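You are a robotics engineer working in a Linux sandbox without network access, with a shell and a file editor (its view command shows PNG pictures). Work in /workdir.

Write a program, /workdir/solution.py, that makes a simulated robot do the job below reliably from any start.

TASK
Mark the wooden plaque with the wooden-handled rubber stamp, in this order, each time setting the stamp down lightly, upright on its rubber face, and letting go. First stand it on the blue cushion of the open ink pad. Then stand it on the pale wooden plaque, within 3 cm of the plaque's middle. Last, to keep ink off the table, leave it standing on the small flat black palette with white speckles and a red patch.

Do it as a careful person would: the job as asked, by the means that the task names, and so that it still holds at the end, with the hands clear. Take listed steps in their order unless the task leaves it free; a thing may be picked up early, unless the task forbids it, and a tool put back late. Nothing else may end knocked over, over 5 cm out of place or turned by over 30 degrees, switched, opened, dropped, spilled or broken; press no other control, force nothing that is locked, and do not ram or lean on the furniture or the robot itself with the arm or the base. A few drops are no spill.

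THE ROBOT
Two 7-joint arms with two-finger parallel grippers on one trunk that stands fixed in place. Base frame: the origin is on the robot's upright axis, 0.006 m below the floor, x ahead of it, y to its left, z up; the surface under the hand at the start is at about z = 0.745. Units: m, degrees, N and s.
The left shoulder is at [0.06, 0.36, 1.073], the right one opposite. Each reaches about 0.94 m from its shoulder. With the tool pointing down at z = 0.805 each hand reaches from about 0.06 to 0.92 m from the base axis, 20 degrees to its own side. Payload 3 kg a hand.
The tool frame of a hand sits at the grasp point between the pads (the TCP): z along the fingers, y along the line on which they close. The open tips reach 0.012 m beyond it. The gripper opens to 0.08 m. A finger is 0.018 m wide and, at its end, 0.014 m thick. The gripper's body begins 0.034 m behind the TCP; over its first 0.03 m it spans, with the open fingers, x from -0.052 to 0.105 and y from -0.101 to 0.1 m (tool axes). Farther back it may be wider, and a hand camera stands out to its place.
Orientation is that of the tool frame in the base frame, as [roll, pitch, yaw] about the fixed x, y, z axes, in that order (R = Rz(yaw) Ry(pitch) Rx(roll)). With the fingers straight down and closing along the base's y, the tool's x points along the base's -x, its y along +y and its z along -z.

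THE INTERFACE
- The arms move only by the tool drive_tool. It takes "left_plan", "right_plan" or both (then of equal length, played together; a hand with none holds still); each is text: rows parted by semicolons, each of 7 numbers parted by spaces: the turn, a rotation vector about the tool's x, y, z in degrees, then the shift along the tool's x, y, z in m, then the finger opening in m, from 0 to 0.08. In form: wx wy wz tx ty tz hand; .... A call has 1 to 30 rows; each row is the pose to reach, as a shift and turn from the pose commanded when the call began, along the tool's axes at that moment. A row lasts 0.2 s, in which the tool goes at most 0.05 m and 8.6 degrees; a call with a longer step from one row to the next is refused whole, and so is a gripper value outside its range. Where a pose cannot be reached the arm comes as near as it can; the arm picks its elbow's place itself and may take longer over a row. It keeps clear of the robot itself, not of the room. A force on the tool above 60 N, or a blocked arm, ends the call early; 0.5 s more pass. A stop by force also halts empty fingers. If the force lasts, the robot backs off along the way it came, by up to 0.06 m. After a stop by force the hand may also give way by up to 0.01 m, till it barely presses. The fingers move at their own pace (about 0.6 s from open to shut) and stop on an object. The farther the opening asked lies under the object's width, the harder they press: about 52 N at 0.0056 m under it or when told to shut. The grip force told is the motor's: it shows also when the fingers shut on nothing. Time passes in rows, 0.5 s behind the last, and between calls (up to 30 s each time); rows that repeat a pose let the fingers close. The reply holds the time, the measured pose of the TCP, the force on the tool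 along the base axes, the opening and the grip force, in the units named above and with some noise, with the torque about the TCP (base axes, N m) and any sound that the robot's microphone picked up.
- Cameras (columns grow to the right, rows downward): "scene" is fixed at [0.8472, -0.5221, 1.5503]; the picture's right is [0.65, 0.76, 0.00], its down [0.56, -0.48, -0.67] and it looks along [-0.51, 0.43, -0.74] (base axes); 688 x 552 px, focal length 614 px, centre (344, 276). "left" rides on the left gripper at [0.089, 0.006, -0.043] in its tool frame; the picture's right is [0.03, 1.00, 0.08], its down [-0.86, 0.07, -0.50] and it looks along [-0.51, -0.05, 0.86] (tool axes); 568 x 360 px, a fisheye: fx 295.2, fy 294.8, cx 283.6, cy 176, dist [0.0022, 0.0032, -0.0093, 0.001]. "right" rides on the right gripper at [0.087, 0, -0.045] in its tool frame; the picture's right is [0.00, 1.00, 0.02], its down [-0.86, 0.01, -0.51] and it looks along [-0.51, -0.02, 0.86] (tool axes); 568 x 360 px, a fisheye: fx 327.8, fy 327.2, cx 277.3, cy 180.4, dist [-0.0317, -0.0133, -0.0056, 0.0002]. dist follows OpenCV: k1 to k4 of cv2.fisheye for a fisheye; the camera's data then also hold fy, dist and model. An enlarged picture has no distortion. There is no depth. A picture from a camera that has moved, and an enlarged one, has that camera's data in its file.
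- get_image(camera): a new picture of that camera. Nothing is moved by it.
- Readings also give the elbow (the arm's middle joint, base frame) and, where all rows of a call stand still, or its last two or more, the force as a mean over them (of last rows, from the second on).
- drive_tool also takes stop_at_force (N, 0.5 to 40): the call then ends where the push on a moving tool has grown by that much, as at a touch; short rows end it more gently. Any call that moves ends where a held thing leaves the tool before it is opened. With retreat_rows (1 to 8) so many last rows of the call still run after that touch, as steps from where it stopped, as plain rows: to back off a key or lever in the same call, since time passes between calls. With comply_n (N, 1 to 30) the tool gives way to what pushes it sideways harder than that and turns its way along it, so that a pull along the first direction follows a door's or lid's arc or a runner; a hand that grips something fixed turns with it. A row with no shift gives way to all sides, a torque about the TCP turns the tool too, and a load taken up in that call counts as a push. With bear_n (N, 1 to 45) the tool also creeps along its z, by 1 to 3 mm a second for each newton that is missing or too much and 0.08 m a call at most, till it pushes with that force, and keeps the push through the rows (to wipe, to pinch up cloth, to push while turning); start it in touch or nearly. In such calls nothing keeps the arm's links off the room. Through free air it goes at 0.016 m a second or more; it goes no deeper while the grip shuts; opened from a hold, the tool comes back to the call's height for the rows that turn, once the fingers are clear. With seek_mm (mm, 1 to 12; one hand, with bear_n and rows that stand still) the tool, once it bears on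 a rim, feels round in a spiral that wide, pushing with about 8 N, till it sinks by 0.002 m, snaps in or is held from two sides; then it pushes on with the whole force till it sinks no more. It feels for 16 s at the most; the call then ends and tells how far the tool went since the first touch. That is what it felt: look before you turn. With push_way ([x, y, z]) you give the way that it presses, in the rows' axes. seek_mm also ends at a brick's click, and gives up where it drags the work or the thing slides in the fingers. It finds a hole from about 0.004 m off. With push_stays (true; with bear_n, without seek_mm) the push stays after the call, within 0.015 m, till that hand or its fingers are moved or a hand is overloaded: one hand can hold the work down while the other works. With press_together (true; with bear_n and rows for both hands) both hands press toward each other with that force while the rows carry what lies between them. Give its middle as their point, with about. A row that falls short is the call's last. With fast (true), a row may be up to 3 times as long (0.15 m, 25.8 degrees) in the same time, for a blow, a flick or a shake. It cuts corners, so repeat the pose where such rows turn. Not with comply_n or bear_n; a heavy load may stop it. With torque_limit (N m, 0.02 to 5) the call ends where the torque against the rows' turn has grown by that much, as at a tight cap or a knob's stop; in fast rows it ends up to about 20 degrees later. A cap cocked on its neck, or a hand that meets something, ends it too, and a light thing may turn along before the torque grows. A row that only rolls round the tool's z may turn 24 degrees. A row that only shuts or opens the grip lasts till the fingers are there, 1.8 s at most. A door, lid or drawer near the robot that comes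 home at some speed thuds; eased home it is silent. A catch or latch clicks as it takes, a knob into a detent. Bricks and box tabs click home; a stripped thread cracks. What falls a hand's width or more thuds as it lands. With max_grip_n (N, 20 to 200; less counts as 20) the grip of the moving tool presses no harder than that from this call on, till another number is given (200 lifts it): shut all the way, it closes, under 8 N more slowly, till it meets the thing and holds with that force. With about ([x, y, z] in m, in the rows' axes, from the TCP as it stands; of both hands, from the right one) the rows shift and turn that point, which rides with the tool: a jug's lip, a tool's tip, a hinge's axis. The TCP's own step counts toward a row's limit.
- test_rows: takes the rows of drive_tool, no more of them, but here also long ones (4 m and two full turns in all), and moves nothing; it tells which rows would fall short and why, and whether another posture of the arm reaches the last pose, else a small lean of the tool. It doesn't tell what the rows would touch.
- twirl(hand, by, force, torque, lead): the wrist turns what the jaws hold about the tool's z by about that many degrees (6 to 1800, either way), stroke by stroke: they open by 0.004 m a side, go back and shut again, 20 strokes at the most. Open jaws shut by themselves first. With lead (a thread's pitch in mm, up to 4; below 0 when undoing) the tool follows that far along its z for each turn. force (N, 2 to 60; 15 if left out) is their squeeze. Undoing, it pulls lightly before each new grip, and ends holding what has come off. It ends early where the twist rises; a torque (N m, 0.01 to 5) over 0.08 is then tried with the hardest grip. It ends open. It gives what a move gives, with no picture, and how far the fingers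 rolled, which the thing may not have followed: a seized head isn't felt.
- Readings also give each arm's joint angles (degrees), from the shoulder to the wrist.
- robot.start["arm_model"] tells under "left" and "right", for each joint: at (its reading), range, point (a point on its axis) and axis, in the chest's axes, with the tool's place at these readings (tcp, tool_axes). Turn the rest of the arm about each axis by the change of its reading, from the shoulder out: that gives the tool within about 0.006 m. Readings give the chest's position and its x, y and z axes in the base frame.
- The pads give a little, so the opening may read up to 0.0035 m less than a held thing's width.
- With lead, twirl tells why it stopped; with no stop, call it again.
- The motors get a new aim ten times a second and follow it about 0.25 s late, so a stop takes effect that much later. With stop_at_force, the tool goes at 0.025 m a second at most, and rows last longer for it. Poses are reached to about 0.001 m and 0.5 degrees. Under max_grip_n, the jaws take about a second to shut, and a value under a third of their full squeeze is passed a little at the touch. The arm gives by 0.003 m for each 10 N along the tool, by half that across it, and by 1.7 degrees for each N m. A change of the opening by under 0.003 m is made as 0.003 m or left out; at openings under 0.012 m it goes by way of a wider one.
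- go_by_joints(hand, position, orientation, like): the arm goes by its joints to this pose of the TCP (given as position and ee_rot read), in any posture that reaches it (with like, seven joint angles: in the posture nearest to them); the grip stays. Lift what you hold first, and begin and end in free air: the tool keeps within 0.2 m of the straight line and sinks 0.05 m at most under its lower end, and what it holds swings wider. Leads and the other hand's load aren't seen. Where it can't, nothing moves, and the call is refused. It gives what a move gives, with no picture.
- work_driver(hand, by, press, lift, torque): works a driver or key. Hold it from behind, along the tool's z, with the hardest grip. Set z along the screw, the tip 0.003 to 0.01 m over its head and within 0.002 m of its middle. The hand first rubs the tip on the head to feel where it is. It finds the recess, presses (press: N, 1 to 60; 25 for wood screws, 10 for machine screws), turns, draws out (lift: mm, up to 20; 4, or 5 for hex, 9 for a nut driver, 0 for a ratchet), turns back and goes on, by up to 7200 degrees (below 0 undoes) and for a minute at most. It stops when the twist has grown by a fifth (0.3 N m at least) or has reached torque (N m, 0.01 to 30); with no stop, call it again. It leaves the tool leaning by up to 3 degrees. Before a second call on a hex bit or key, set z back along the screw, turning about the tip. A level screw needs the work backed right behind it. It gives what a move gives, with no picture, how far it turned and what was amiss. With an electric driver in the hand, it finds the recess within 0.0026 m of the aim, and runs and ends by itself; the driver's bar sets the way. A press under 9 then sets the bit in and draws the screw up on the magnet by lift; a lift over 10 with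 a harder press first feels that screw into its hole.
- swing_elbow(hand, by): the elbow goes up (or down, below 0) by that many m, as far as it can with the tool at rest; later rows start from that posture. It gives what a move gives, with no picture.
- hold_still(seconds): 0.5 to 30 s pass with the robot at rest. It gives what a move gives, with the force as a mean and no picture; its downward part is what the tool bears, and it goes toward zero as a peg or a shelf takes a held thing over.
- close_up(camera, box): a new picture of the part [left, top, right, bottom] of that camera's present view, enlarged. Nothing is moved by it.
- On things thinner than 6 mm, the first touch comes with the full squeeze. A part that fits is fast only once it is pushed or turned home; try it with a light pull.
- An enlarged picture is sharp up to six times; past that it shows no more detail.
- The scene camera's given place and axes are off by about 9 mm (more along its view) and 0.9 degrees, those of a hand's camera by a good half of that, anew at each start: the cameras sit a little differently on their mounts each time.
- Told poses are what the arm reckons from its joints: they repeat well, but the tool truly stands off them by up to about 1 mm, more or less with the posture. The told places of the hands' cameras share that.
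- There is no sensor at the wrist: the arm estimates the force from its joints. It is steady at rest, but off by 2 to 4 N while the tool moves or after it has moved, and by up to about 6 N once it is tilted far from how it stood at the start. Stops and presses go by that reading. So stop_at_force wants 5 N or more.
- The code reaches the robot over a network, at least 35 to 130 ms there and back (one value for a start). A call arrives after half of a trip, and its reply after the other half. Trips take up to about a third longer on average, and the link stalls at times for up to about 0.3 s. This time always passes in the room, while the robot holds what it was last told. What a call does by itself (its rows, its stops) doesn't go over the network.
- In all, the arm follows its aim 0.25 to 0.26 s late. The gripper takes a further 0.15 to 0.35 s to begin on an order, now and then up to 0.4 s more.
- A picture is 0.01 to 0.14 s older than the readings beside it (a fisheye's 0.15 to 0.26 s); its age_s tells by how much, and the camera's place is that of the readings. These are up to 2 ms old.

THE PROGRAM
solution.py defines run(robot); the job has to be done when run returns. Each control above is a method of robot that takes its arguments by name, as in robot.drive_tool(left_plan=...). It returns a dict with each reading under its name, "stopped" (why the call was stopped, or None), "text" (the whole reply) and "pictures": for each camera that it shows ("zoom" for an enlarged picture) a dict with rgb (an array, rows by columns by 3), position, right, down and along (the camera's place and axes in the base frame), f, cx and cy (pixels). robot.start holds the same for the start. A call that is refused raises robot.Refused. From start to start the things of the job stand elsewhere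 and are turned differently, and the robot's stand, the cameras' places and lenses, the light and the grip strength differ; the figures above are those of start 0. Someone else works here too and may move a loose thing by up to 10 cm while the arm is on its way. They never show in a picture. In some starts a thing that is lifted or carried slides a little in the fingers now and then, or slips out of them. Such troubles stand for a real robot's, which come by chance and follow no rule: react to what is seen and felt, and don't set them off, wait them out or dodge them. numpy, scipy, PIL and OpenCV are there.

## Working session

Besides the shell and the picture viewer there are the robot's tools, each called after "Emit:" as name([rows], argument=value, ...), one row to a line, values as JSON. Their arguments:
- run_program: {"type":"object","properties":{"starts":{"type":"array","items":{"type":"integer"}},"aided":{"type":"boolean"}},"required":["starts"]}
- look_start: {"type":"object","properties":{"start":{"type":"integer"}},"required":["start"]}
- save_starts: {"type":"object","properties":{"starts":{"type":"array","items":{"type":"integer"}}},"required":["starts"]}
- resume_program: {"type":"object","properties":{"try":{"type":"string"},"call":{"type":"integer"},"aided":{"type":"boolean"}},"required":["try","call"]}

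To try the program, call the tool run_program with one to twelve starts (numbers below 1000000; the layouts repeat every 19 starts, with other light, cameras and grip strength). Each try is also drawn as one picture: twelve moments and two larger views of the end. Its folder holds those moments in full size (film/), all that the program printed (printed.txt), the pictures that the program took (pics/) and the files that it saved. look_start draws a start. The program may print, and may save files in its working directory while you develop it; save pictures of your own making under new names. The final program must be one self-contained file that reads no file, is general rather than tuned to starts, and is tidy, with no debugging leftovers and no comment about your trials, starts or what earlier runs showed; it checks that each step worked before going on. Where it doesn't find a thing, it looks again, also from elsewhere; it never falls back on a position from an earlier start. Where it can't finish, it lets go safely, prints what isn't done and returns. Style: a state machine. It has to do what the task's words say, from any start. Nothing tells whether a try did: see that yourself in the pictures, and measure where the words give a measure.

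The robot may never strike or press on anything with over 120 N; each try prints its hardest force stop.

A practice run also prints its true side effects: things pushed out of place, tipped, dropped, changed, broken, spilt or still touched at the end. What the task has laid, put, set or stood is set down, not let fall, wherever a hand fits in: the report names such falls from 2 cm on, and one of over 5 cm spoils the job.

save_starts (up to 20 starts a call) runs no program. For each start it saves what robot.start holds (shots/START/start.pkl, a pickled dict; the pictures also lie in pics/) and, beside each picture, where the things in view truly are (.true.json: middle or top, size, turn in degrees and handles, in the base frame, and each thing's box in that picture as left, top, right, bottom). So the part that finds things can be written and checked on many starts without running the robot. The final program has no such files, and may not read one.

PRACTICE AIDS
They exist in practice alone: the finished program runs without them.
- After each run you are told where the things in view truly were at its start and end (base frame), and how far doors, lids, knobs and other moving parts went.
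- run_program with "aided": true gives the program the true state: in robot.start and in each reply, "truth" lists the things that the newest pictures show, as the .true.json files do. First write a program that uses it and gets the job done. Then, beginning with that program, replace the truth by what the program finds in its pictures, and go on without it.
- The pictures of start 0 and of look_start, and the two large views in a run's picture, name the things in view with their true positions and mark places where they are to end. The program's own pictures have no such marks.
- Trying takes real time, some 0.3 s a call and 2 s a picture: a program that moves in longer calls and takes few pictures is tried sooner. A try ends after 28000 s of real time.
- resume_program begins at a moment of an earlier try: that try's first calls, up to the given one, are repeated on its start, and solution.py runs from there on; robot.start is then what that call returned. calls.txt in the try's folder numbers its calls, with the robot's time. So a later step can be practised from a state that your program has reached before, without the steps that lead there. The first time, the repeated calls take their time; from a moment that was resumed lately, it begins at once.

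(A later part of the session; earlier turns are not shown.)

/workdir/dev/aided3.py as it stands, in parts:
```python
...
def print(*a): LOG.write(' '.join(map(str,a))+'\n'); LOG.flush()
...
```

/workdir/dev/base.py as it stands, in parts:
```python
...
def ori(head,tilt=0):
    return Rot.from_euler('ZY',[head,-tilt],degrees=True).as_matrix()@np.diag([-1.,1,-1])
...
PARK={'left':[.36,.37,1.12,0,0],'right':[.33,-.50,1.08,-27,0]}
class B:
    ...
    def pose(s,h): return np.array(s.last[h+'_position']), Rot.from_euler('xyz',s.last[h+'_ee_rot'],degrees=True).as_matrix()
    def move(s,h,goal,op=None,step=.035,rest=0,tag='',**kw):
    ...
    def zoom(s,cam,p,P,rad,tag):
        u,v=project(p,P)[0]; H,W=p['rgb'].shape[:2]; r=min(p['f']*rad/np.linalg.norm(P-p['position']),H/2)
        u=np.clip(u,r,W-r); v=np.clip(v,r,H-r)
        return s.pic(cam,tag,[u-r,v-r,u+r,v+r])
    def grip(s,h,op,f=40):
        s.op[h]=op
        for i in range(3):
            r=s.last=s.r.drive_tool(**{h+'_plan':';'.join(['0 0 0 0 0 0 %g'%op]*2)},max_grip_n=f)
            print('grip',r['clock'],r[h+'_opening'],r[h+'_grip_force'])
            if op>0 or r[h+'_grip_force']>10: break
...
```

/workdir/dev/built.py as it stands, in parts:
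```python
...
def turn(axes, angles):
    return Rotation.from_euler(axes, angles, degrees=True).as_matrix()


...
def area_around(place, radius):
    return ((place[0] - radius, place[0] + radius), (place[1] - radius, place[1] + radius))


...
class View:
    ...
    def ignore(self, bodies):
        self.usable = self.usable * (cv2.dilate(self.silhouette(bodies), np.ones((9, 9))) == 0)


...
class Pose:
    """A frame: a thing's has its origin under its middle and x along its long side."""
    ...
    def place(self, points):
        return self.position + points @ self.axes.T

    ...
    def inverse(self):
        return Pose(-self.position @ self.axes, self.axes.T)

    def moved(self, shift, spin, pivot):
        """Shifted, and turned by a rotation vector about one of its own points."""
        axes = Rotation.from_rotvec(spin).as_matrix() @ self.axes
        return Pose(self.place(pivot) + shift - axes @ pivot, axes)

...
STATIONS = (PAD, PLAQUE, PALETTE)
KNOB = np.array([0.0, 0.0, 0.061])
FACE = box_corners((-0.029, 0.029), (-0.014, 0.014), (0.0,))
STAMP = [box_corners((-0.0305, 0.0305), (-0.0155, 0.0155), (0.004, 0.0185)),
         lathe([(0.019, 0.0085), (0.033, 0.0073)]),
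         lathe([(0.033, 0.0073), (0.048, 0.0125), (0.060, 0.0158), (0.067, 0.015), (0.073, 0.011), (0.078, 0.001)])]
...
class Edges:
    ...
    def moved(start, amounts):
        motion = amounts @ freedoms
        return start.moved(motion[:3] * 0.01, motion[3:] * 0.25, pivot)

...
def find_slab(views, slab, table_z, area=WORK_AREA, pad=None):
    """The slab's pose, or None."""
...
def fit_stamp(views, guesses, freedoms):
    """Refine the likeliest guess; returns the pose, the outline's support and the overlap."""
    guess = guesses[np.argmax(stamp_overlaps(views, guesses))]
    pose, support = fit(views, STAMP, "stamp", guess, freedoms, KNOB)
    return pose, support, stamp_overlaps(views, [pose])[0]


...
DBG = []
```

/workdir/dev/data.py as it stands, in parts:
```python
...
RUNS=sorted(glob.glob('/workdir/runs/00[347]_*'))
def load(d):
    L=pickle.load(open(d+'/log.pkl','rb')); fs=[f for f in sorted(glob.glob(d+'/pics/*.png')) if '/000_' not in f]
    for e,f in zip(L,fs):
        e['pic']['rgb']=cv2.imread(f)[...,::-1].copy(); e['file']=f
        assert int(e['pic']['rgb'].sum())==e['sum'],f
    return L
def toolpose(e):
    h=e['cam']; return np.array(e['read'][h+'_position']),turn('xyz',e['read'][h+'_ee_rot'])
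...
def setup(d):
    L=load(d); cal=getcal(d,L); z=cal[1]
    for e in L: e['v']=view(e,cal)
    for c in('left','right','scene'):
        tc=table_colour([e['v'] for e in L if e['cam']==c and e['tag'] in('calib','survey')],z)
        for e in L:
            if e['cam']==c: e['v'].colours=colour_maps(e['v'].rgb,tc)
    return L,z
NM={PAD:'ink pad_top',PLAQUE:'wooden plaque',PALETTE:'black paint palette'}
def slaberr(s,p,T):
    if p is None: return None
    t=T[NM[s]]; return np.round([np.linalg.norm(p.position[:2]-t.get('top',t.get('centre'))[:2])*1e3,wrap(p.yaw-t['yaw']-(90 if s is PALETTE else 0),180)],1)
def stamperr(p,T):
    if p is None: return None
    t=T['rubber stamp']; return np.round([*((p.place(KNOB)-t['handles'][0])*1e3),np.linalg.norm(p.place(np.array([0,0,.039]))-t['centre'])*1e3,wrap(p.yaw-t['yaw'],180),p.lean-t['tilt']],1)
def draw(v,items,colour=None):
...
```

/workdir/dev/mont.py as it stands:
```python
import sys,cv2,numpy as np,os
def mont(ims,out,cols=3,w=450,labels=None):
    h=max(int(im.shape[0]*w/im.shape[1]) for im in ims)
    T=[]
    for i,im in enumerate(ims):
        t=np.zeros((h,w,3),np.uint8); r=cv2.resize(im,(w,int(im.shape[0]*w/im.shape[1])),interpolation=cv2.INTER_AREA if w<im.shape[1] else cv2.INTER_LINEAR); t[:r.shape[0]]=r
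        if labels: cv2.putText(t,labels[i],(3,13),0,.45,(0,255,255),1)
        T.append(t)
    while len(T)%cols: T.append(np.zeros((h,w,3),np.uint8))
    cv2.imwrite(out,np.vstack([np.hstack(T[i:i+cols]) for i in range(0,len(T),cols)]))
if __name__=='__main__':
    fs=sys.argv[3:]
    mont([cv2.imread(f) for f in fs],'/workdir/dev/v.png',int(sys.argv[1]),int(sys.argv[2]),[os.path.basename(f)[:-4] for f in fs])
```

```bash
cd /workdir/dev && cat > t_held.py <<'E'
from data import *
rng=np.random.default_rng(0); ims=[];lab=[]
for d in RUNS:
    L,z=setup(d); o=[]; k=0
    for e in L:
        if e['cam']=='scene' or e['zoom']: continue
        tool=Pose(*toolpose(e))
        if e['tag']=='placed': k+=1
        if e['tag']=='around':
            t=e['T']['rubber stamp']; st=Pose(np.array(t['handles'][0])-KNOB,turn('z',t['yaw'])); held=tool.inverse()@st
        if e['tag']=='carry':
            g=tool@held; v=e['v']
            gs=[g.moved(np.zeros(3),tool.axes@np.radians([0,b,0])+np.radians([0,0,a]),KNOB) for a in(-12,0,12) for b in(-30,-20,-10,0,10,20,30)]
            fr=np.vstack([np.hstack([tool.axes.T[[0,2]]*.15,np.zeros((2,3))]),np.eye(6)[3:]*.3])
            p,su,ov=fit_stamp([v],gs,fr); er=stamperr(p,e['T'])
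            im=draw(v,[(STAMP,p)])
            v.ignore([p.place(b) for b in STAMP+[FACE]]); s=STATIONS[k]; t=e['T'][NM[s]]; S.DBG.clear()
            q=find_slab([v],s,z,area_around(np.array(t.get('top',t.get('centre'))),.2),Pose(np.array(e['T']['ink pad_top']['top']),np.eye(3)))
            o.append('k%.0f,%.0f,%.0f c%.1f y%.0f l%.0f(%d) %.2f/%.2f %s %.2f/%.2f|'%(*er[:5],p.lean,e['T']['rubber stamp']['tilt'],ov,su,slaberr(s,q,e['T']),*(S.DBG[0][2:] if S.DBG else (0,0))))
            if '007' in d and len(ims)<12: ims.append(im); lab.append(d[-8:])
    print(d[-11:].replace('start',''),*o)
mont(ims,'v.png',3,480,lab)
E
python t_held.py
```

```text
003_12 k0,-0,0 c1.0 y0 l2(0) 0.76/0.94 [1.6 0.7] 0.80/1.00| k2,-4,-4 c5.8 y0 l0(0) 0.72/0.81 [2.9 0.6] 0.85/1.00| k-4,-2,-1 c2.7 y-4 l10(0) 0.63/0.94 [2.8 0. ] 0.84/1.00|
/003_3 k-1,-0,-1 c2.9 y0 l2(0) 0.81/0.79 [ 1.  -0.9] 0.62/1.00| k2,-2,1 c1.3 y-0 l7(0) 0.73/0.83 [ 1.8 -0.1] 0.72/1.00| k-11,-0,13 c16.2 y-2 l5(1) 0.69/0.63 [ 2.2 -0.3] 0.70/0.86|
/003_5 k2,0,-1 c2.1 y-1 l4(1) 0.81/0.98 [ 0.1 -0.1] 0.60/1.00| k-4,0,-1 c2.3 y-9 l7(0) 0.57/0.87 [ 1.4 -1. ] 0.90/1.00| k-8,-2,4 c7.8 y-0 l6(0) 0.68/0.92 [ 0.9 -1.1] 0.70/0.96|
/004_0 k-98,149,114 c182.8 y-28 l30(110) 0.00/0.00 None 0.00/0.00|
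/004_1 k-1,-2,0 c3.3 y-0 l1(1) 0.81/0.93 [1.3 0.2] 0.76/1.00| k-1,-3,0 c2.6 y2 l2(0) 0.77/0.78 [ 0.5 -0.1] 0.73/1.00| k-6,-1,-1 c4.1 y4 l7(0) 0.73/0.93 [ 2.7 -0.2] 0.78/0.99|
004_10 k-1,2,1 c2.8 y-1 l12(0) 0.80/0.82 [1.1 0.1] 0.85/0.99| k-1,1,0 c0.6 y0 l2(0) 0.84/1.00 [ 2.2 -0.1] 0.62/1.00| k-2,-1,-2 c2.1 y0 l4(0) 0.74/1.00 [ 1.4 -0.3] 0.79/1.00|
004_11 k-0,-0,1 c1.4 y0 l2(0) 0.76/0.93 [ 1.8 -0.4] 0.78/1.00| k-0,-1,-2 c2.1 y-1 l1(1) 0.76/0.97 [ 2.1 -0.3] 0.68/1.00| k-4,0,-3 c3.2 y0 l5(0) 0.71/0.88 [0.6 0.7] 0.70/1.00|
004_13 k-1,0,0 c2.0 y1 l3(0) 0.77/1.00 [2.1 0.2] 0.68/0.99| k-1,0,-1 c1.4 y0 l3(1) 0.65/0.98 [ 0.8 -0.1] 0.57/1.00| k-6,-1,1 c5.1 y-1 l3(0) 0.70/0.92 [1.7 1.4] 0.72/0.95|
004_14 k-1,1,1 c2.6 y1 l2(0) 0.79/0.82 [1.6 0.3] 0.81/1.00| k1,1,-1 c1.9 y0 l1(0) 0.73/0.97 [ 4.  -1.2] 0.78/0.85| k0,1,-0 c1.7 y1 l2(1) 0.69/0.97 [ 3.7 -0.1] 0.85/0.94|
/004_2
/004_4 k-1,0,-1 c1.8 y0 l2(0) 0.79/1.00 [ 1.2 -0.1] 0.70/1.00| k-1,1,-1 c1.8 y-1 l1(0) 0.77/1.00 [1.4 0.1] 0.72/1.00| k-1,0,-0 c1.4 y0 l1(0) 0.76/0.88 [ 0.5 -0.4] 0.81/0.72|
/004_6 k-2,-1,-3 c2.9 y0 l4(1) 0.82/1.00 [ 0.7 -0.5] 0.60/0.97| k80,44,114 c121.1 y51 l31(89) 0.14/0.18 [ 0.8 -0.4] 0.77/0.99|
/004_7 k-0,0,-1 c0.9 y-1 l0(0) 0.82/1.00 [1.7 0.4] 0.70/0.99| k-3,-0,-2 c1.9 y-1 l5(0) 0.80/0.88 [1.1 0.4] 0.70/1.00| k-4,-3,1 c4.0 y-0 l4(0) 0.72/0.91 [1.5 0.5] 0.71/0.90|
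/004_8 k-2,1,2 c2.4 y3 l10(0) 0.81/0.72 [0.3 0.1] 0.90/1.00| k-1,-0,1 c1.3 y-0 l2(0) 0.80/0.96 [ 1.  -0.5] 0.72/0.99| k0,-0,0 c1.1 y1 l1(0) 0.70/0.98 [2.3 0.1] 0.73/0.94|
/004_9 k-1,-0,-1 c1.1 y0 l2(1) 0.78/0.95 [1.8 0.7] 0.73/1.00| k-2,0,1 c2.4 y-1 l10(1) 0.74/0.76 [1.4 0.6] 0.76/0.99| k-5,-2,1 c5.1 y-2 l7(8) 0.68/0.93 [1.3 0.7] 0.59/1.00|
/007_0 k-1,2,-1 c4.8 y0 l17(1) 0.82/0.85 [1.9 0.4] 0.57/0.97| k0,-1,-5 c5.6 y1 l7(1) 0.69/0.70 [3.4 0.5] 0.67/1.00| k-2,-1,2 c3.3 y-0 l10(0) 0.58/0.81 [ 2.4 -0.1] 0.73/0.97|
007_15 k-1,-1,4 c4.7 y-1 l4(0) 0.69/0.96 [ 1.3 -0.3] 0.59/1.00| k-2,3,10 c14.5 y1 l14(1) 0.51/0.56 [ 1.9 -0.3] 0.63/1.00| k0,1,7 c6.4 y-2 l8(0) 0.62/0.87 [ 2.3 -0.6] 0.76/0.74|
007_16 k-1,-1,-2 c2.4 y1 l1(0) 0.79/1.00 [ 1.5 -0.2] 0.60/0.99| k0,0,-5 c5.5 y-1 l3(1) 0.71/0.87 [1.  0.3] 0.58/0.99| k-3,-0,0 c1.8 y-7 l3(0) 0.72/0.70 [1.9 0. ] 0.66/0.97|
007_17 k1,-1,-2 c2.2 y1 l1(0) 0.77/0.92 [ 1.1 -0.3] 0.59/1.00| k-3,1,-3 c2.9 y1 l5(1) 0.77/0.97 [2.1 0.7] 0.59/0.98| k-0,-1,-2 c2.5 y0 l1(0) 0.75/1.00 [ 1.3 -0.4] 0.51/0.97|
007_18 k0,0,-2 c3.5 y1 l2(1) 0.88/1.00 [0.2 0.2] 0.51/0.99| k-1,0,-4 c4.1 y2 l6(0) 0.83/0.93 [2.4 0.1] 0.65/1.00| k-1,1,8 c8.9 y-2 l6(0) 0.59/0.79 [1.9 0.5] 0.71/0.99|
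007_22 k-2,0,-3 c2.7 y-2 l6(0) 0.83/0.86 [ 1.8 -0.4] 0.70/0.99| k-0,0,7 c7.0 y2 l3(1) 0.63/0.74 [2.9 0.5] 0.53/1.00| k-3,0,-2 c2.7 y-0 l4(0) 0.76/0.98 [1.  0.3] 0.57/0.97|
007_24 k0,0,5 c5.0 y-1 l4(0) 0.78/0.96 [1.4 0.2] 0.54/1.00| k18,-29,55 c67.0 y6 l34(0) 0.17/0.43 None 0.00/0.00| k-1,-0,-6 c6.8 y-2 l12(1) 0.77/0.85 [ 2.4 -0.1] 0.69/0.99| k1,-0,4 c5.2 y0 l7(0) 0.72/0.88 [ 1.8 -0.5] 0.69/1.00|
007_31 k-1,-0,-0 c1.1 y-0 l0(1) 0.76/0.90 [1.  0.1] 0.64/0.99| k48,-124,95 c143.6 y49 l30(89) 0.04/0.03 [2.9 0.4] 0.86/0.99|
007_47 k-1,-0,4 c4.7 y1 l4(1) 0.82/0.91 [0.8 0.4] 0.55/1.00| k-1,1,1 c2.6 y0 l8(0) 0.77/0.76 [0.9 0.6] 0.62/1.00| k0,-0,4 c3.9 y1 l4(0) 0.72/0.95 [0.9 0.3] 0.55/0.98|
/007_6 k-0,-1,-5 c5.0 y0 l4(0) 0.87/0.97 [ 1.2 -0.9] 0.50/0.97| k1,-1,-4 c4.0 y-2 l1(0) 0.73/0.96 [1.5 0.2] 0.58/0.97| k0,0,-3 c3.4 y1 l2(1) 0.65/0.97 [2.  0.3] 0.65/0.94|
```

View /workdir/dev/v.png

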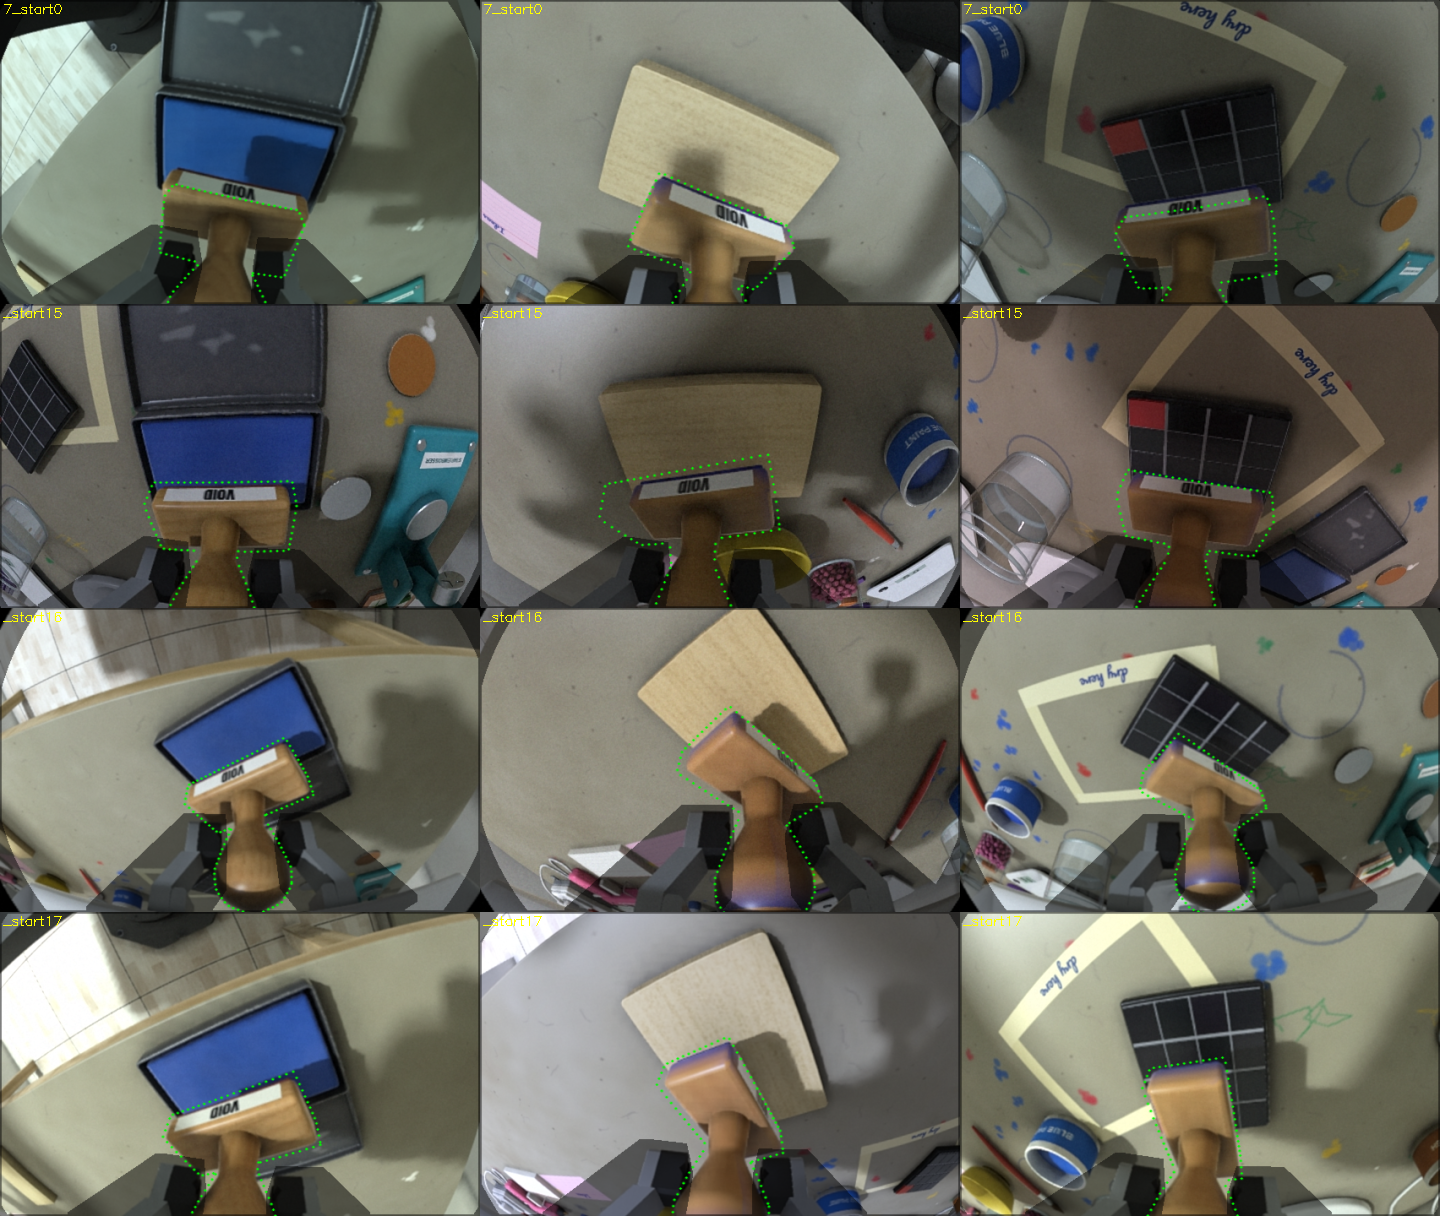

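```bash
cd /workdir/dev && cat > t_reach.py <<'E'
import glob,json,numpy as np,pickle
SH={'left':np.array([.06,.36]),'right':np.array([.06,-.36])}
LAY={}
for i in range(19):
    T={}
    for d in glob.glob(f'/workdir/runs/00[347]_start{i}'):
        L=pickle.load(open(d+'/log.pkl','rb')); T=[e for e in L if e['tag']=='park'][-1]['T']
    LAY[i]=T
if __name__=='__main__':
  for i,T in LAY.items():
    P=[np.array(T[n].get('top',T[n].get('centre'))[:2]) for n in('rubber stamp','ink pad_top','wooden plaque','black paint palette')]
    print(i,' '.join('%s L%.2f R%.2f'%(np.round(p,2),*(np.linalg.norm(p-SH[h]) for h in SH)) for p in P),'pot',T['paint pot']['centre'][:2])
  print({n:(t.get('size'),t.get('foot_top_z')) for n,t in LAY[12].items()})
  s=pickle.load(open('/workdir/shots/0/start.pkl','rb')); print(s['arm_model'])
E
python t_reach.py
```

```text
0 [0.56 0.01] L0.61 R0.63 [0.42 0.24] L0.38 R0.70 [ 0.43 -0.38] L0.83 R0.37 [ 0.66 -0.02] L0.71 R0.69 pot [0.635, -0.161]
1 [ 0.48 -0.09] L0.62 R0.50 [0.41 0.01] L0.49 R0.51 [ 0.41 -0.23] L0.69 R0.37 [ 0.65 -0.08] L0.73 R0.65 pot [0.598, -0.176]
2 [ 0.37 -0.08] L0.54 R0.42 [0.39 0.29] L0.34 R0.73 [ 0.4  -0.19] L0.64 R0.38 [ 0.64 -0.05] L0.71 R0.66 pot [0.706, -0.237]
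3 [ 0.45 -0.06] L0.58 R0.49 [0.63 0.16] L0.60 R0.77 [ 0.54 -0.16] L0.71 R0.52 [ 0.72 -0.03] L0.76 R0.74 pot [0.714, -0.179]
4 [ 0.52 -0.08] L0.64 R0.54 [0.56 0.06] L0.59 R0.65 [ 0.61 -0.37] L0.92 R0.55 [ 0.75 -0.04] L0.80 R0.76 pot [0.771, -0.268]
5 [ 0.62 -0.05] L0.69 R0.64 [0.61 0.29] L0.55 R0.85 [ 0.57 -0.34] L0.87 R0.51 [ 0.69 -0.09] L0.77 R0.68 pot [0.767, -0.212]
6 [0.45 0.02] L0.52 R0.55 [0.57 0.37] L0.51 R0.89 [ 0.5  -0.36] L0.84 R0.44 [0.74 0.06] L0.74 R0.80 pot [0.722, -0.142]
7 [ 0.35 -0.21] L0.64 R0.33 [0.42 0.19] L0.40 R0.66 [ 0.45 -0.12] L0.62 R0.45 [ 0.56 -0.05] L0.65 R0.59 pot [0.673, -0.134]
8 [0.34 0.06] L0.41 R0.50 [0.5  0.17] L0.48 R0.69 [ 0.32 -0.14] L0.57 R0.34 [ 0.61 -0.04] L0.68 R0.64 pot [0.536, -0.18]
9 [0.32 0.21] L0.30 R0.63 [0.39 0.37] L0.33 R0.80 [ 0.42 -0.05] L0.55 R0.47 [0.61 0.09] L0.61 R0.71 pot [0.657, -0.022]
10 [ 0.37 -0.09] L0.55 R0.41 [0.53 0.3 ] L0.48 R0.82 [ 0.45 -0.27] L0.75 R0.40 [0.57 0.07] L0.58 R0.67 pot [0.673, -0.042]
11 [0.42 0.06] L0.47 R0.55 [0.38 0.2 ] L0.36 R0.64 [ 0.42 -0.25] L0.71 R0.38 [ 0.71 -0.12] L0.81 R0.69 pot [0.616, -0.197]
12 [ 0.62 -0.09] L0.72 R0.62 [0.66 0.34] L0.60 R0.92 [ 0.55 -0.33] L0.85 R0.49 [0.77 0.01] L0.79 R0.81 pot [0.733, -0.201]
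13 [0.58 0.06] L0.60 R0.67 [0.5  0.29] L0.44 R0.78 [ 0.43 -0.3 ] L0.76 R0.37 [ 0.63 -0.06] L0.71 R0.64 pot [0.629, -0.163]
14 [0.6  0.05] L0.62 R0.68 [0.52 0.42] L0.47 R0.90 [ 0.44 -0.19] L0.67 R0.41 [0.67 0.22] L0.63 R0.84 pot [0.695, 0.041]
15 [ 0.54 -0.02] L0.61 R0.59 [0.74 0.2 ] L0.70 R0.88 [ 0.57 -0.24] L0.79 R0.52 [0.7  0.04] L0.72 R0.75 pot [0.673, -0.136]
16 [0.49 0.17] L0.47 R0.68 [0.33 0.22] L0.30 R0.64 [ 0.48 -0.24] L0.74 R0.44 [0.6  0.17] L0.58 R0.76 pot [0.658, -0.035]
17 [0.39 0.04] L0.46 R0.52 [0.31 0.22] L0.29 R0.63 [ 0.42 -0.18] L0.65 R0.40 [0.64 0.04] L0.66 R0.71 pot [0.659, -0.094]
18 [ 0.41 -0.03] L0.52 R0.48 [0.47 0.19] L0.45 R0.69 [ 0.38 -0.36] L0.79 R0.32 [ 0.65 -0.08] L0.73 R0.66 pot [0.584, -0.257]
{'rubber stamp': ([0.062, 0.032, 0.078], [0.732, 0.81]), 'ink pad_top': ([0.096, 0.058], None), 'wooden plaque': ([0.12, 0.084, 0.016], [0.732, 0.748]), 'black paint palette': ([0.073, 0.096, 0.009], [0.732, 0.742]), 'ink pad': ([0.11, 0.144, 0.016], [0.732, 0.748]), 'foiled card token': ([0.042, 0.042, 0.004], [0.732, 0.736]), 'embosser lever': (None, None), 'paint pot': ([0.056, 0.056, 0.04], [0.732, 0.772]), 'yellow bowl': ([0.104, 0.101, 0.041], [0.732, 0.773]), 'bottle cap': ([0.033, 0.033, 0.016], [0.898, 0.914]), 'index card': (None, None), 'water bottle': ([0.058, 0.058, 0.178], [0.732, 0.91]), 'varnish pot': ([0.052, 0.052, 0.045], [0.732, 0.777]), 'paint brush': ([0.176, 0.01, 0.01], [0.732, 0.743]), 'bead jar': ([0.066, 0.066, 0.095], [0.732, 0.827]), 'glue stick cap': ([0.024, 0.023, 0.026], [0.795, 0.821]), 'glue stick': ([0.023, 0.023, 0.079], [0.732, 0.811]), 'index card pad': ([0.127, 0.076, 0.011], [0.732, 0.743]), 'water jar': ([0.074, 0.074, 0.085], [0.732, 0.817])}
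{'left': {'at': [6.68, 15.82, 5.0, 113.7, -1.63, 50.49, 12.68], 'range': [[-164.0, 164.0], [-99.0, 99.0], [-164.0, 164.0], [6.0, 174.0], [-164.0, 164.0], [-33.0, 179.0], [-209.0, 119.0]], 'point': [[0.06, 0.36, 0.0], [0.06, 0.36, 0.0], [0.1455, 0.35, 0.304], [0.2232, 0.3336, 0.2816], [0.5643, 0.2599, 0.1013], [0.5643, 0.2599, 0.1013], [0.6503, 0.2406, -0.0056]], 'axis': [[0.0, 0.0, -1.0], [0.1163, 0.9932, 0.0], [-0.2707, 0.0317, -0.9621], [0.1993, 0.9797, -0.0238], [-0.7536, 0.1687, 0.6353], [0.2171, 0.9762, -0.0018], [-0.0007, 0.002, 1.0]], 'slides': [False, False, False, False, False, False, False], 'tcp': [0.6503, 0.2404, -0.1056], 'tool_axes': [[-1.0, -0.0025, -0.0007], [-0.0025, 1.0, -0.002], [0.0007, -0.002, -1.0]]}, 'right': {'at': [15.86, -5.55, 5.14, 142.3, 0.67, 43.16, 20.43], 'range': [[-164.0, 164.0], [-99.0, 99.0], [-164.0, 164.0], [6.0, 174.0], [-164.0, 164.0], [-33.0, 179.0], [-209.0, 119.0]], 'point': [[0.06, -0.36, 0.0], [0.06, -0.36, 0.0], [0.0306, -0.3683, 0.3145], [0.1073, -0.3389, 0.3225], [0.4097, -0.225, 0.0992], [0.4097, -0.225, 0.0992], [0.4922, -0.1942, -0.0077]], 'axis': [[0.0, 0.0, 1.0], [-0.2733, 0.9619, 0.0], [-0.0929, -0.0264, 0.9953], [-0.358, 0.9337, -0.0087], [0.6417, 0.2393, -0.7287], [-0.35, 0.9368, -0.0006], [0.0013, -0.0002, -1.0]], 'slides': [False, False, False, False, False, False, False], 'tcp': [0.4924, -0.1943, -0.1077], 'tool_axes': [[-1.0, -0.001, -0.0013], [-0.001, 1.0, -0.0002], [0.0013, -0.0002, -1.0]]}}
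```

```bash
cd /workdir/dev && python - <<'E'
from t_reach import *
from scipy.spatial.transform import Rotation as R
for n,t in LAY[9].items(): print(n,t.get('centre',t.get('top')),end='; ')
print()
P=[]
for i in range(19):
    s=pickle.load(open(f'/workdir/shots/{i}/start.pkl','rb'))
    for h in SH:
        M=R.from_euler('xyz',s[h+'_ee_rot'],degrees=True).as_matrix(); p=s['pictures'][h]
        P.append([*(M.T@(p['position']-np.array(s[h+'_position']))),*(M.T@p['along'])])
P=np.array(P); print(P.min(0).round(3),P.max(0).round(3)); print(P[18:20].round(3))
for i,T in LAY.items(): print(i,[(n[:8],T[n].get('centre',[0,0])[:2]) for n in('yellow bowl','water jar','bead jar','varnish pot','water bottle') if n in T],T.get('embosser lever',{}).get('handles'))
E
```

```text
rubber stamp [0.318, 0.214, 0.775]; ink pad_top [0.387, 0.372, 0.75]; wooden plaque [0.419, -0.052, 0.744]; black paint palette [0.61, 0.092, 0.74]; embosser lever [0.696, 0.459, 0.879]; paint pot [0.657, -0.022, 0.756]; foiled card token [0.574, 0.4, 0.738]; ink pad [0.423, 0.376, 0.744]; water jar [0.777, -0.021, 0.778]; paint brush [0.686, -0.101, 0.741]; desk fan vanes [0.902, 0.161, 1.001]; yellow bowl [0.618, -0.2, 0.756]; bead jar [0.783, -0.227, 0.783]; varnish pot [0.748, 0.384, 0.758]; desk fan speed dial [0.874, 0.158, 0.783]; desk fan [0.943, 0.166, 0.935]; bottle cap [0.842, -0.349, 0.909]; crayon stub [0.85, -0.211, 0.74]; kitchen scale tare button [0.91, -0.153, 0.755]; index card [0.643, -0.373, 0.736]; index card pad [0.654, -0.507, 0.741]; glue stick cap [0.791, -0.444, 0.814]; 
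[ 0.084 -0.006 -0.049 -0.63  -0.071  0.774] [ 0.095  0.007 -0.043 -0.495  0.067  0.867]
[[ 0.084 -0.003 -0.045 -0.528 -0.033  0.849]
 [ 0.086 -0.003 -0.049 -0.557 -0.019  0.83 ]]
0 [('yellow b', [0.661, -0.398]), ('water ja', [0.754, -0.192]), ('bead jar', [0.779, -0.363]), ('varnish ', [0.923, 0.143]), ('water bo', [0.74, -0.473])] [[0.759, 0.278, 0.971]]
1 [('yellow b', [0.567, -0.369]), ('water ja', [0.745, -0.192]), ('bead jar', [0.711, -0.35]), ('water bo', [0.734, -0.557])] [[0.744, 0.26, 0.975]]
2 [('yellow b', [0.648, -0.4]), ('water ja', [0.804, -0.165]), ('bead jar', [0.81, -0.404]), ('varnish ', [0.938, 0.144]), ('water bo', [0.772, -0.523])] [[0.753, 0.263, 0.973]]
3 [('yellow b', [0.691, -0.391]), ('water ja', [0.848, -0.221]), ('bead jar', [0.818, -0.361])] [[0.834, 0.256, 0.957]]
4 [('yellow b', [0.745, -0.465]), ('water ja', [0.884, -0.206]), ('bead jar', [0.84, -0.4]), ('water bo', [0.846, -0.559])] [[0.864, 0.213, 0.968]]
5 [('yellow b', [0.681, -0.428]), ('water ja', [0.865, -0.212]), ('varnish ', [0.987, 0.047])] [[0.869, 0.215, 0.96]]
6 [('yellow b', [0.742, -0.375]), ('water ja', [0.813, -0.129]), ('bead jar', [0.866, -0.285]), ('varnish ', [0.867, 0.213]), ('water bo', [0.85, -0.413])] [[0.77, 0.313, 0.965]]
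7 [('yellow b', [0.653, -0.289]), ('water ja', [0.75, -0.084]), ('bead jar', [0.764, -0.326]), ('varnish ', [0.807, 0.25]), ('water bo', [0.78, -0.463])] [[0.697, 0.347, 0.962]]
8 [('yellow b', [0.504, -0.39]), ('water ja', [0.752, -0.214]), ('bead jar', [0.682, -0.39]), ('varnish ', [0.837, 0.099]), ('water bo', [0.707, -0.559])] [[0.736, 0.252, 0.957]]
9 [('yellow b', [0.618, -0.2]), ('water ja', [0.777, -0.021]), ('bead jar', [0.783, -0.227]), ('varnish ', [0.748, 0.384])] [[0.67, 0.456, 0.962]]
10 [('yellow b', [0.685, -0.298]), ('water ja', [0.759, -0.092]), ('bead jar', [0.783, -0.254]), ('varnish ', [0.807, 0.294]), ('water bo', [0.811, -0.342])] [[0.708, 0.393, 0.96]]
11 [('yellow b', [0.592, -0.4]), ('water ja', [0.817, -0.235]), ('bead jar', [0.768, -0.421]), ('varnish ', [0.928, 0.13]), ('water bo', [0.8, -0.503])] [[0.756, 0.243, 0.964]]
12 [('yellow b', [0.79, -0.348]), ('water ja', [0.921, -0.135]), ('bead jar', [0.904, -0.288]), ('varnish ', [0.973, 0.203]), ('water bo', [0.888, -0.447])] [[0.836, 0.328, 0.958]]
13 [('yellow b', [0.612, -0.425]), ('water ja', [0.763, -0.188]), ('bead jar', [0.744, -0.355]), ('varnish ', [0.856, 0.122]), ('water bo', [0.729, -0.491])] [[0.733, 0.266, 0.964]]
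14 [('yellow b', [0.728, -0.135]), ('water ja', [0.826, 0.087]), ('bead jar', [0.856, -0.108]), ('water bo', [0.844, -0.234])] [[0.753, 0.495, 0.962]]
15 [('yellow b', [0.678, -0.301]), ('water ja', [0.836, -0.043]), ('bead jar', [0.816, -0.284]), ('varnish ', [0.948, 0.311]), ('water bo', [0.834, -0.449])] [[0.765, 0.374, 0.972]]
16 [('yellow b', [0.657, -0.248]), ('water ja', [0.774, -0.004]), ('bead jar', [0.776, -0.192]), ('water bo', [0.807, -0.372])] [[0.699, 0.433, 0.957]]
17 [('yellow b', [0.685, -0.325]), ('water ja', [0.784, -0.136]), ('bead jar', [0.792, -0.34]), ('varnish ', [0.832, 0.217]), ('water bo', [0.777, -0.478])] [[0.682, 0.33, 0.97]]
18 [('yellow b', [0.582, -0.429]), ('water ja', [0.781, -0.223]), ('bead jar', [0.733, -0.381]), ('varnish ', [0.898, 0.092]), ('water bo', [0.8, -0.57])] [[0.758, 0.24, 0.961]]
```

```bash
cd /workdir && cat dev/base.py > solution.py && cat >> solution.py <<'E'
def job(b):
    h='right'; b.move('left',PARK['left'])
    z0=b.T['wooden plaque']['foot_top_z'][0]
    def test(P):
        p0,R0=b.pose(h)
        rows=';'.join(' '.join('%.5f'%v for v in [*Rot.from_matrix(R0.T@ori(*q[3:])).as_rotvec(degrees=True),*(R0.T@(np.array(q[:3])-p0)),.08]) for q in P)
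        try:
            r=b.r.test_rows(right_plan=rows); print('TEST',{k:v for k,v in r.items() if k!='truth'})
        except b.r.Refused as e: print('REFUSED',e)
    test([[.5,-.3,.9,0,0],[.6,-.3,.85,40,0]])
    test([[.5,-.3,.9,0,0],[1.0,-.3,.85,40,0],[.6,-.3,.85,40,0]])
    test([[.5,-.3,.9,0,0],[.5,-.3,.85,-90,0],[.5,-.3,.85,-170,0]])
    test([[.5,-.3,.9,0,0],[.5,-.3,.85,100,0],[.5,-.3,.85,170,0],[.5,-.3,.85,200,0]])
    test([[.5,-.3,.9,0,0],[.65,-.3,.82,0,-70]])
    b.grip(h,.03)
    for hd,t in((0,20),(0,30),(0,40),(0,50),(0,60),(0,-35),(0,-45),(0,-55),(0,-65),(90,-55),(90,-65),(90,-75),(180,-55),(180,-65)):
        x=.48 if hd==0 else .5
        y=-.34 if hd!=90 else -.40
        r=np.radians(t); zb=max(.105*np.sin(r),-.052*np.sin(r))-.034*np.cos(r)+(.03 if t<-50 else 0)
        b.move(h,[*b.p[h][:2],z0+.16,*b.p[h][3:]]); b.move(h,[x,y,z0+.16,hd,t])
        b.move(h,[x,y,z0+max(zb+.02,.04),hd,t],step=.004,stop_at_force=8,rest=2)
        r=b.move(h,[x,y,z0+.008,hd,t],step=.0015,stop_at_force=5)
        print('CLEAR',hd,t,'h %.4f bound %.4f'%(r[h+'_position'][2]-z0,zb),bool(r['stopped']),r[h+'_force'],r[h+'_ft_torque'],r[h+'_joint angles'],np.round(b.p[h],3))
        if t in(50,-55,-65): b.zoom('scene',b.r.start['pictures']['scene'],np.array([x,y,z0+.08]),.25,'c')
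    b.move(h,[*b.p[h][:2],z0+.16,*b.p[h][3:]])
E
```

```text
(no output)
```

Emit:
run_program(starts=[9], aided=true)

```text
start 9: the program ran to its end; ended at 196 s after 80 calls; force stops 0; side effects: none; picture: runs/008_start9/film.png
truly, at the start (base frame, m): rubber stamp middle [0.318, 0.214, 0.775], turned -76.0 degrees; ink pad top [0.387, 0.372, 0.75], turned -84.0 degrees; wooden plaque middle [0.419, -0.052, 0.744], turned 26.0 degrees; black paint palette middle [0.61, 0.092, 0.74], turned -146.0 degrees; embosser lever middle [0.696, 0.459, 0.879], turned to -65.0 degrees (shut -65.0, open 0.0); paint pot middle [0.657, -0.022, 0.756], turned -64.0 degrees; foiled card token middle [0.574, 0.4, 0.738], turned -109.0 degrees; ink pad middle [0.423, 0.376, 0.744], turned -84.0 degrees; water jar middle [0.777, -0.021, 0.778], turned -48.0 degrees; paint brush middle [0.686, -0.101, 0.741], turned -9.0 degrees; desk fan vanes middle [0.902, 0.161, 1.001], turned to 0.0 degrees (shut 0.0, open 180.0); foiled card token middle [0.651, 0.333, 0.738], turned -107.0 degrees; yellow bowl middle [0.618, -0.2, 0.756], turned -83.0 degrees; bead jar middle [0.783, -0.227, 0.783], turned -86.0 degrees; varnish pot middle [0.748, 0.384, 0.758], turned -137.0 degrees; desk fan speed dial middle [0.874, 0.158, 0.783], turned to 0.0 degrees (shut 0.0, open 120.0)
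truly, at the end (base frame, m): rubber stamp middle [0.318, 0.214, 0.775], turned -76.0 degrees; ink pad top [0.387, 0.372, 0.75], turned -84.0 degrees; wooden plaque middle [0.419, -0.052, 0.744], turned 26.0 degrees; black paint palette middle [0.61, 0.092, 0.74], turned -146.0 degrees; index card middle [0.643, -0.373, 0.736], its own corners [[0.595, -0.316, 0.736], [0.617, -0.441, 0.736], [0.691, -0.429, 0.736], [0.67, -0.304, 0.736]], 100% lying open; yellow bowl middle [0.618, -0.2, 0.756], turned -83.0 degrees; index card pad middle [0.654, -0.507, 0.741], turned -87.0 degrees; glue stick cap middle [0.791, -0.444, 0.814], turned -32.0 degrees; bead jar middle [0.783, -0.227, 0.783], turned -86.0 degrees; glue stick middle [0.791, -0.444, 0.776], turned -32.0 degrees; paint brush middle [0.686, -0.101, 0.741], turned -9.0 degrees; bottle cap middle [0.842, -0.349, 0.909], turned -113.0 degrees; water bottle middle [0.842, -0.349, 0.825], turned -113.0 degrees; glue gun trigger middle [0.737, -0.58, 0.75], slid to -0.0 (shut 0.0, open 0.012); paint pot middle [0.657, -0.022, 0.756], turned -64.0 degrees; ink pad middle [0.423, 0.376, 0.744], turned -84.0 degrees
truly, parts that move: embosser lever turns from -65 (shut) to 0 (open) degrees: -65 at the start, -65 to -65 on the way, -65 at the end; desk fan vanes turns from 0 (shut) to 180 (open) degrees: 0 at the start, 0 to 0 on the way, 0 at the end; desk fan speed dial turns from 0 (shut) to 120 (open) degrees: 0 at the start, 0 to 0 on the way, 0 at the end; kitchen scale tare button slides from 0 (shut) to 2 (open) mm: -0 at the start, -0 to -0 on the way, -0 at the end; glue gun trigger slides from 0 (shut) to 12 (open) mm: -0 at the start, -0 to -0 on the way, -0 at the end
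```

```bash
cd /workdir && grep -E "TEST|REFUSED|CLEAR|reach" runs/008_start9/log.txt | cut -c1-700; python dev/mont.py 3 400 $(ls runs/008_start9/pics/*.png | grep -v 000_)
```

```text
TEST {'stopped': None, 'text': 'every row is in reach', 'every row is in reach': '', 'pictures': {}}
TEST {'stopped': None, 'text': 'right hand would fall short: row 2, 3 (row 2: the arm is stretched; short by 0.135 m and 10.0 degrees; another posture of the arm reaches the last pose)', 'right hand would fall short': 'row 2, 3 (row 2: the arm is stretched; short by 0.135 m and 10.0 degrees; another posture of the arm reaches the last pose)', 'pictures': {}}
TEST {'stopped': None, 'text': 'right hand would fall short: row 3 (row 3: joint 7 at its end (1 is at the shoulder); short by 0.0 m and 8.0 degrees; another posture of the arm reaches the last pose)', 'right hand would fall short': 'row 3 (row 3: joint 7 at its end (1 is at the shoulder); short by 0.0 m and 8.0 degrees; another posture of the arm reaches the last pose)', 'pictures': {}}
TEST {'stopped': None, 'text': 'every row is in reach', 'every row is in reach': '', 'pictures': {}}
TEST {'stopped': None, 'text': 'right hand would fall short: row 2 (row 2: the arm is stretched; short by 0.02 m and 8.0 degrees; no clear posture reaches the last pose from here; it does with the tool turned by [0.0, -30.0, 0.0] degrees about the base axes)', 'right hand would fall short': 'row 2 (row 2: the arm is stretched; short by 0.02 m and 8.0 degrees; no clear posture reaches the last pose from here; it does with the tool turned by [0.0, -30.0, 0.0] degrees about the base axes)', 'pictures': {}}
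CLEAR 0 20 h 0.0145 bound 0.0040 True [3.5, -0.2, 1.8] [-0.12, 0.46, -0.01] [34.8, 37.0, -37.5, 153.1, -39.1, -31.1, 45.5] [ 0.48 -0.34  0.75 -0.1  19.9 ]
CLEAR 0 30 h 0.0149 bound 0.0231 True [1.0, 0.0, 1.3] [-0.13, 0.24, 0.36] [102.1, -56.2, -122.1, 147.7, -140.3, 39.1, 95.7] [ 0.479 -0.34   0.751  0.2   29.7  ]
CLEAR 0 40 h 0.0238 bound 0.0414 True [3.0, 0.3, 0.2] [-0.11, 0.44, 0.11] [92.9, -66.4, -120.2, 152.0, -156.5, 47.6, 96.7] [ 0.479 -0.34   0.76  -0.2   40.   ]
 right 61.5 [ 0.48  -0.34   0.744  0.    50.   ] err [ 0.3  1.  70.6 -0.1 -0.6] F [2.1, 1.1, -0.5] op 0.0297 0.1 q [94.0, -48.3, -112.5, 156.7, -164.0, 44.3, 119.1]  ['right hand out of reach, approached as far as the arm can: row 2 (row 2: joint 5, 7 at its end (1 is at the shoulder); short by 0.004 m and 1.0 degrees)']
CLEAR 0 50 h 0.0786 bound 0.0586 False [2.1, 1.1, -0.5] [-0.06, 0.28, 0.12] [94.0, -48.3, -112.5, 156.7, -164.0, 44.3, 119.1] [ 0.48  -0.339  0.815 -0.1   49.4  ]
 right 64.7 [ 0.48 -0.34  0.83  0.   60.  ] err [ 0.4  1.1 64.1  0.1 -1.5] F [2.2, -0.1, 1.6] op 0.0297 0.0 q [73.2, -66.5, -101.3, 164.5, -163.7, 49.1, 98.1]  ['right hand out of reach, approached as far as the arm can: row 2 (row 2: joint 5 at its end (1 is at the shoulder); short by 0.006 m and 0.0 degrees)']
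 right 66.2 [ 0.48  -0.34   0.744  0.    60.   ] err [  0.2   2.6 147.4  -0.1  -1.5] F [4.5, -0.8, 1.8] op 0.0297 0.1 q [74.5, -63.7, -100.8, 164.3, -164.2, 48.7, 101.6]  ['right hand out of reach, approached as far as the arm can: row 4 (row 4: joint 5 at its end (1 is at the shoulder); short by 0.003 m and 0.0 degrees)']
CLEAR 0 60 h 0.1554 bound 0.0739 False [4.5, -0.8, 1.8] [-0.15, 0.55, 0.13] [74.5, -63.7, -100.8, 164.3, -164.2, 48.7, 101.6] [ 0.48  -0.337  0.891 -0.1   58.5  ]
CLEAR 0 -35 h 0.0153 bound 0.0020 True [1.1, -0.9, 0.8] [-0.05, 0.02, 0.18] [121.1, -62.8, -119.8, 119.9, -50.9, 78.5, 38.1] [  0.48   -0.34    0.751  -0.4   -35.2  ]
CLEAR 0 -45 h 0.0148 bound 0.0127 True [-0.1, -0.6, 1.3] [0.01, -0.16, 0.28] [126.5, -65.3, -122.4, 111.9, -44.5, 87.7, 35.2] [  0.481  -0.34    0.751  -0.3   -44.9  ]
CLEAR 0 -55 h 0.0167 bound 0.0531 True [1.6, -0.8, 1.6] [-0.08, -0.08, 0.11] [131.4, -69.1, -124.5, 103.1, -39.2, 98.1, 33.2] [  0.481  -0.34    0.753   0.    -55.1  ]
CLEAR 0 -65 h 0.0282 bound 0.0628 True [3.2, 0.2, -0.4] [0.02, -0.01, 0.24] [135.9, -72.7, -125.9, 94.7, -34.8, 109.3, 32.8] [  0.48   -0.339   0.764   0.1   -65.2  ]
CLEAR 90 -55 h 0.0165 bound 0.0531 True [2.3, -0.4, 2.0] [0.11, 0.33, -0.14] [130.3, -63.1, -119.8, 130.7, -100.6, 103.9, -14.0] [  0.5    -0.4     0.752  90.    -54.8  ]
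CLEAR 90 -65 h 0.0278 bound 0.0628 True [1.1, -0.4, 1.0] [0.03, 0.12, 0.14] [138.2, -62.0, -123.3, 128.0, -98.8, 111.4, -11.7] [  0.5    -0.4     0.764  90.3   -65.   ]
CLEAR 90 -75 h 0.0379 bound 0.0714 True [3.1, -0.2, 2.0] [0.23, 0.05, -0.28] [145.3, -61.9, -127.2, 124.9, -96.9, 118.5, -9.7] [  0.5    -0.4     0.774  89.7   -74.5  ]
 right 189.3 [  0.5    -0.34    0.809 180.    -55.   ] err [ 0.5  0.6 44.2  0.2  0.2] F [2.5, 0.7, 2.2] op 0.0297 0.1 q [82.6, -65.0, -107.6, 158.2, -163.8, 48.7, -79.3]  ['right hand out of reach, approached as far as the arm can: row 12 (row 12: joint 5 at its end (1 is at the shoulder); short by 0.005 m and 0.0 degrees)']
 right 190.7 [  0.5    -0.34    0.744 180.    -55.   ] err [  0.8   1.  106.6   0.1   0.4] F [4.3, 0.8, 1.7] op 0.0297 0.0 q [83.7, -63.5, -107.7, 158.0, -163.8, 49.0, -77.4]  ['right hand out of reach, approached as far as the arm can: row 4 (row 4: joint 5 at its end (1 is at the shoulder); short by 0.003 m and 0.0 degrees)']
CLEAR 180 -55 h 0.1146 bound 0.0531 False [4.3, 0.8, 1.7] [-0.23, 0.26, 0.09] [83.7, -63.5, -107.7, 158.0, -163.8, 49.0, -77.4] [  0.501  -0.339   0.851 180.1   -54.6  ]
 right 192.7 [  0.5    -0.34    0.896 180.    -65.   ] err [0.5 3.  1.5 0.  5.4] F [4.6, -1.1, 0.5] op 0.0297 0.1 q [78.2, -60.3, -99.3, 161.0, -163.7, 47.5, -74.1]  ['right hand out of reach, approached as far as the arm can: row 2 (row 2: joint 5 at its end (1 is at the shoulder); short by 0.003 m and 6.0 degrees)']
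 right 193.7 [  0.5    -0.34    0.819 180.    -65.   ] err [ 0.6  3.4 76.1  0.1  5.4] F [4.6, 0.2, 2.9] op 0.0297 0.0 q [77.7, -64.0, -100.9, 161.2, -164.0, 48.7, -77.8]  ['right hand out of reach, approached as far as the arm can: row 2 (row 2: joint 5 at its end (1 is at the shoulder); short by 0.006 m and 1.0 degrees)']
 right 194.9 [  0.5    -0.34    0.744 180.    -65.   ] err [  0.7   5.2 149.3   0.6   5.8] F [4.6, 0.6, 1.2] op 0.0297 0.1 q [77.8, -66.1, -101.6, 161.3, -163.6, 49.9, -80.3]  ['right hand out of reach, approached as far as the arm can: row 3 (row 3: joint 5 at its end (1 is at the shoulder); short by 0.003 m and 0.0 degrees)']
CLEAR 180 -65 h 0.1573 bound 0.0628 False [4.6, 0.6, 1.2] [-0.09, 0.35, 0.01] [77.8, -66.1, -101.6, 161.3, -163.6, 49.9, -80.3] [  0.501  -0.335   0.893 180.6   -59.2  ]
```

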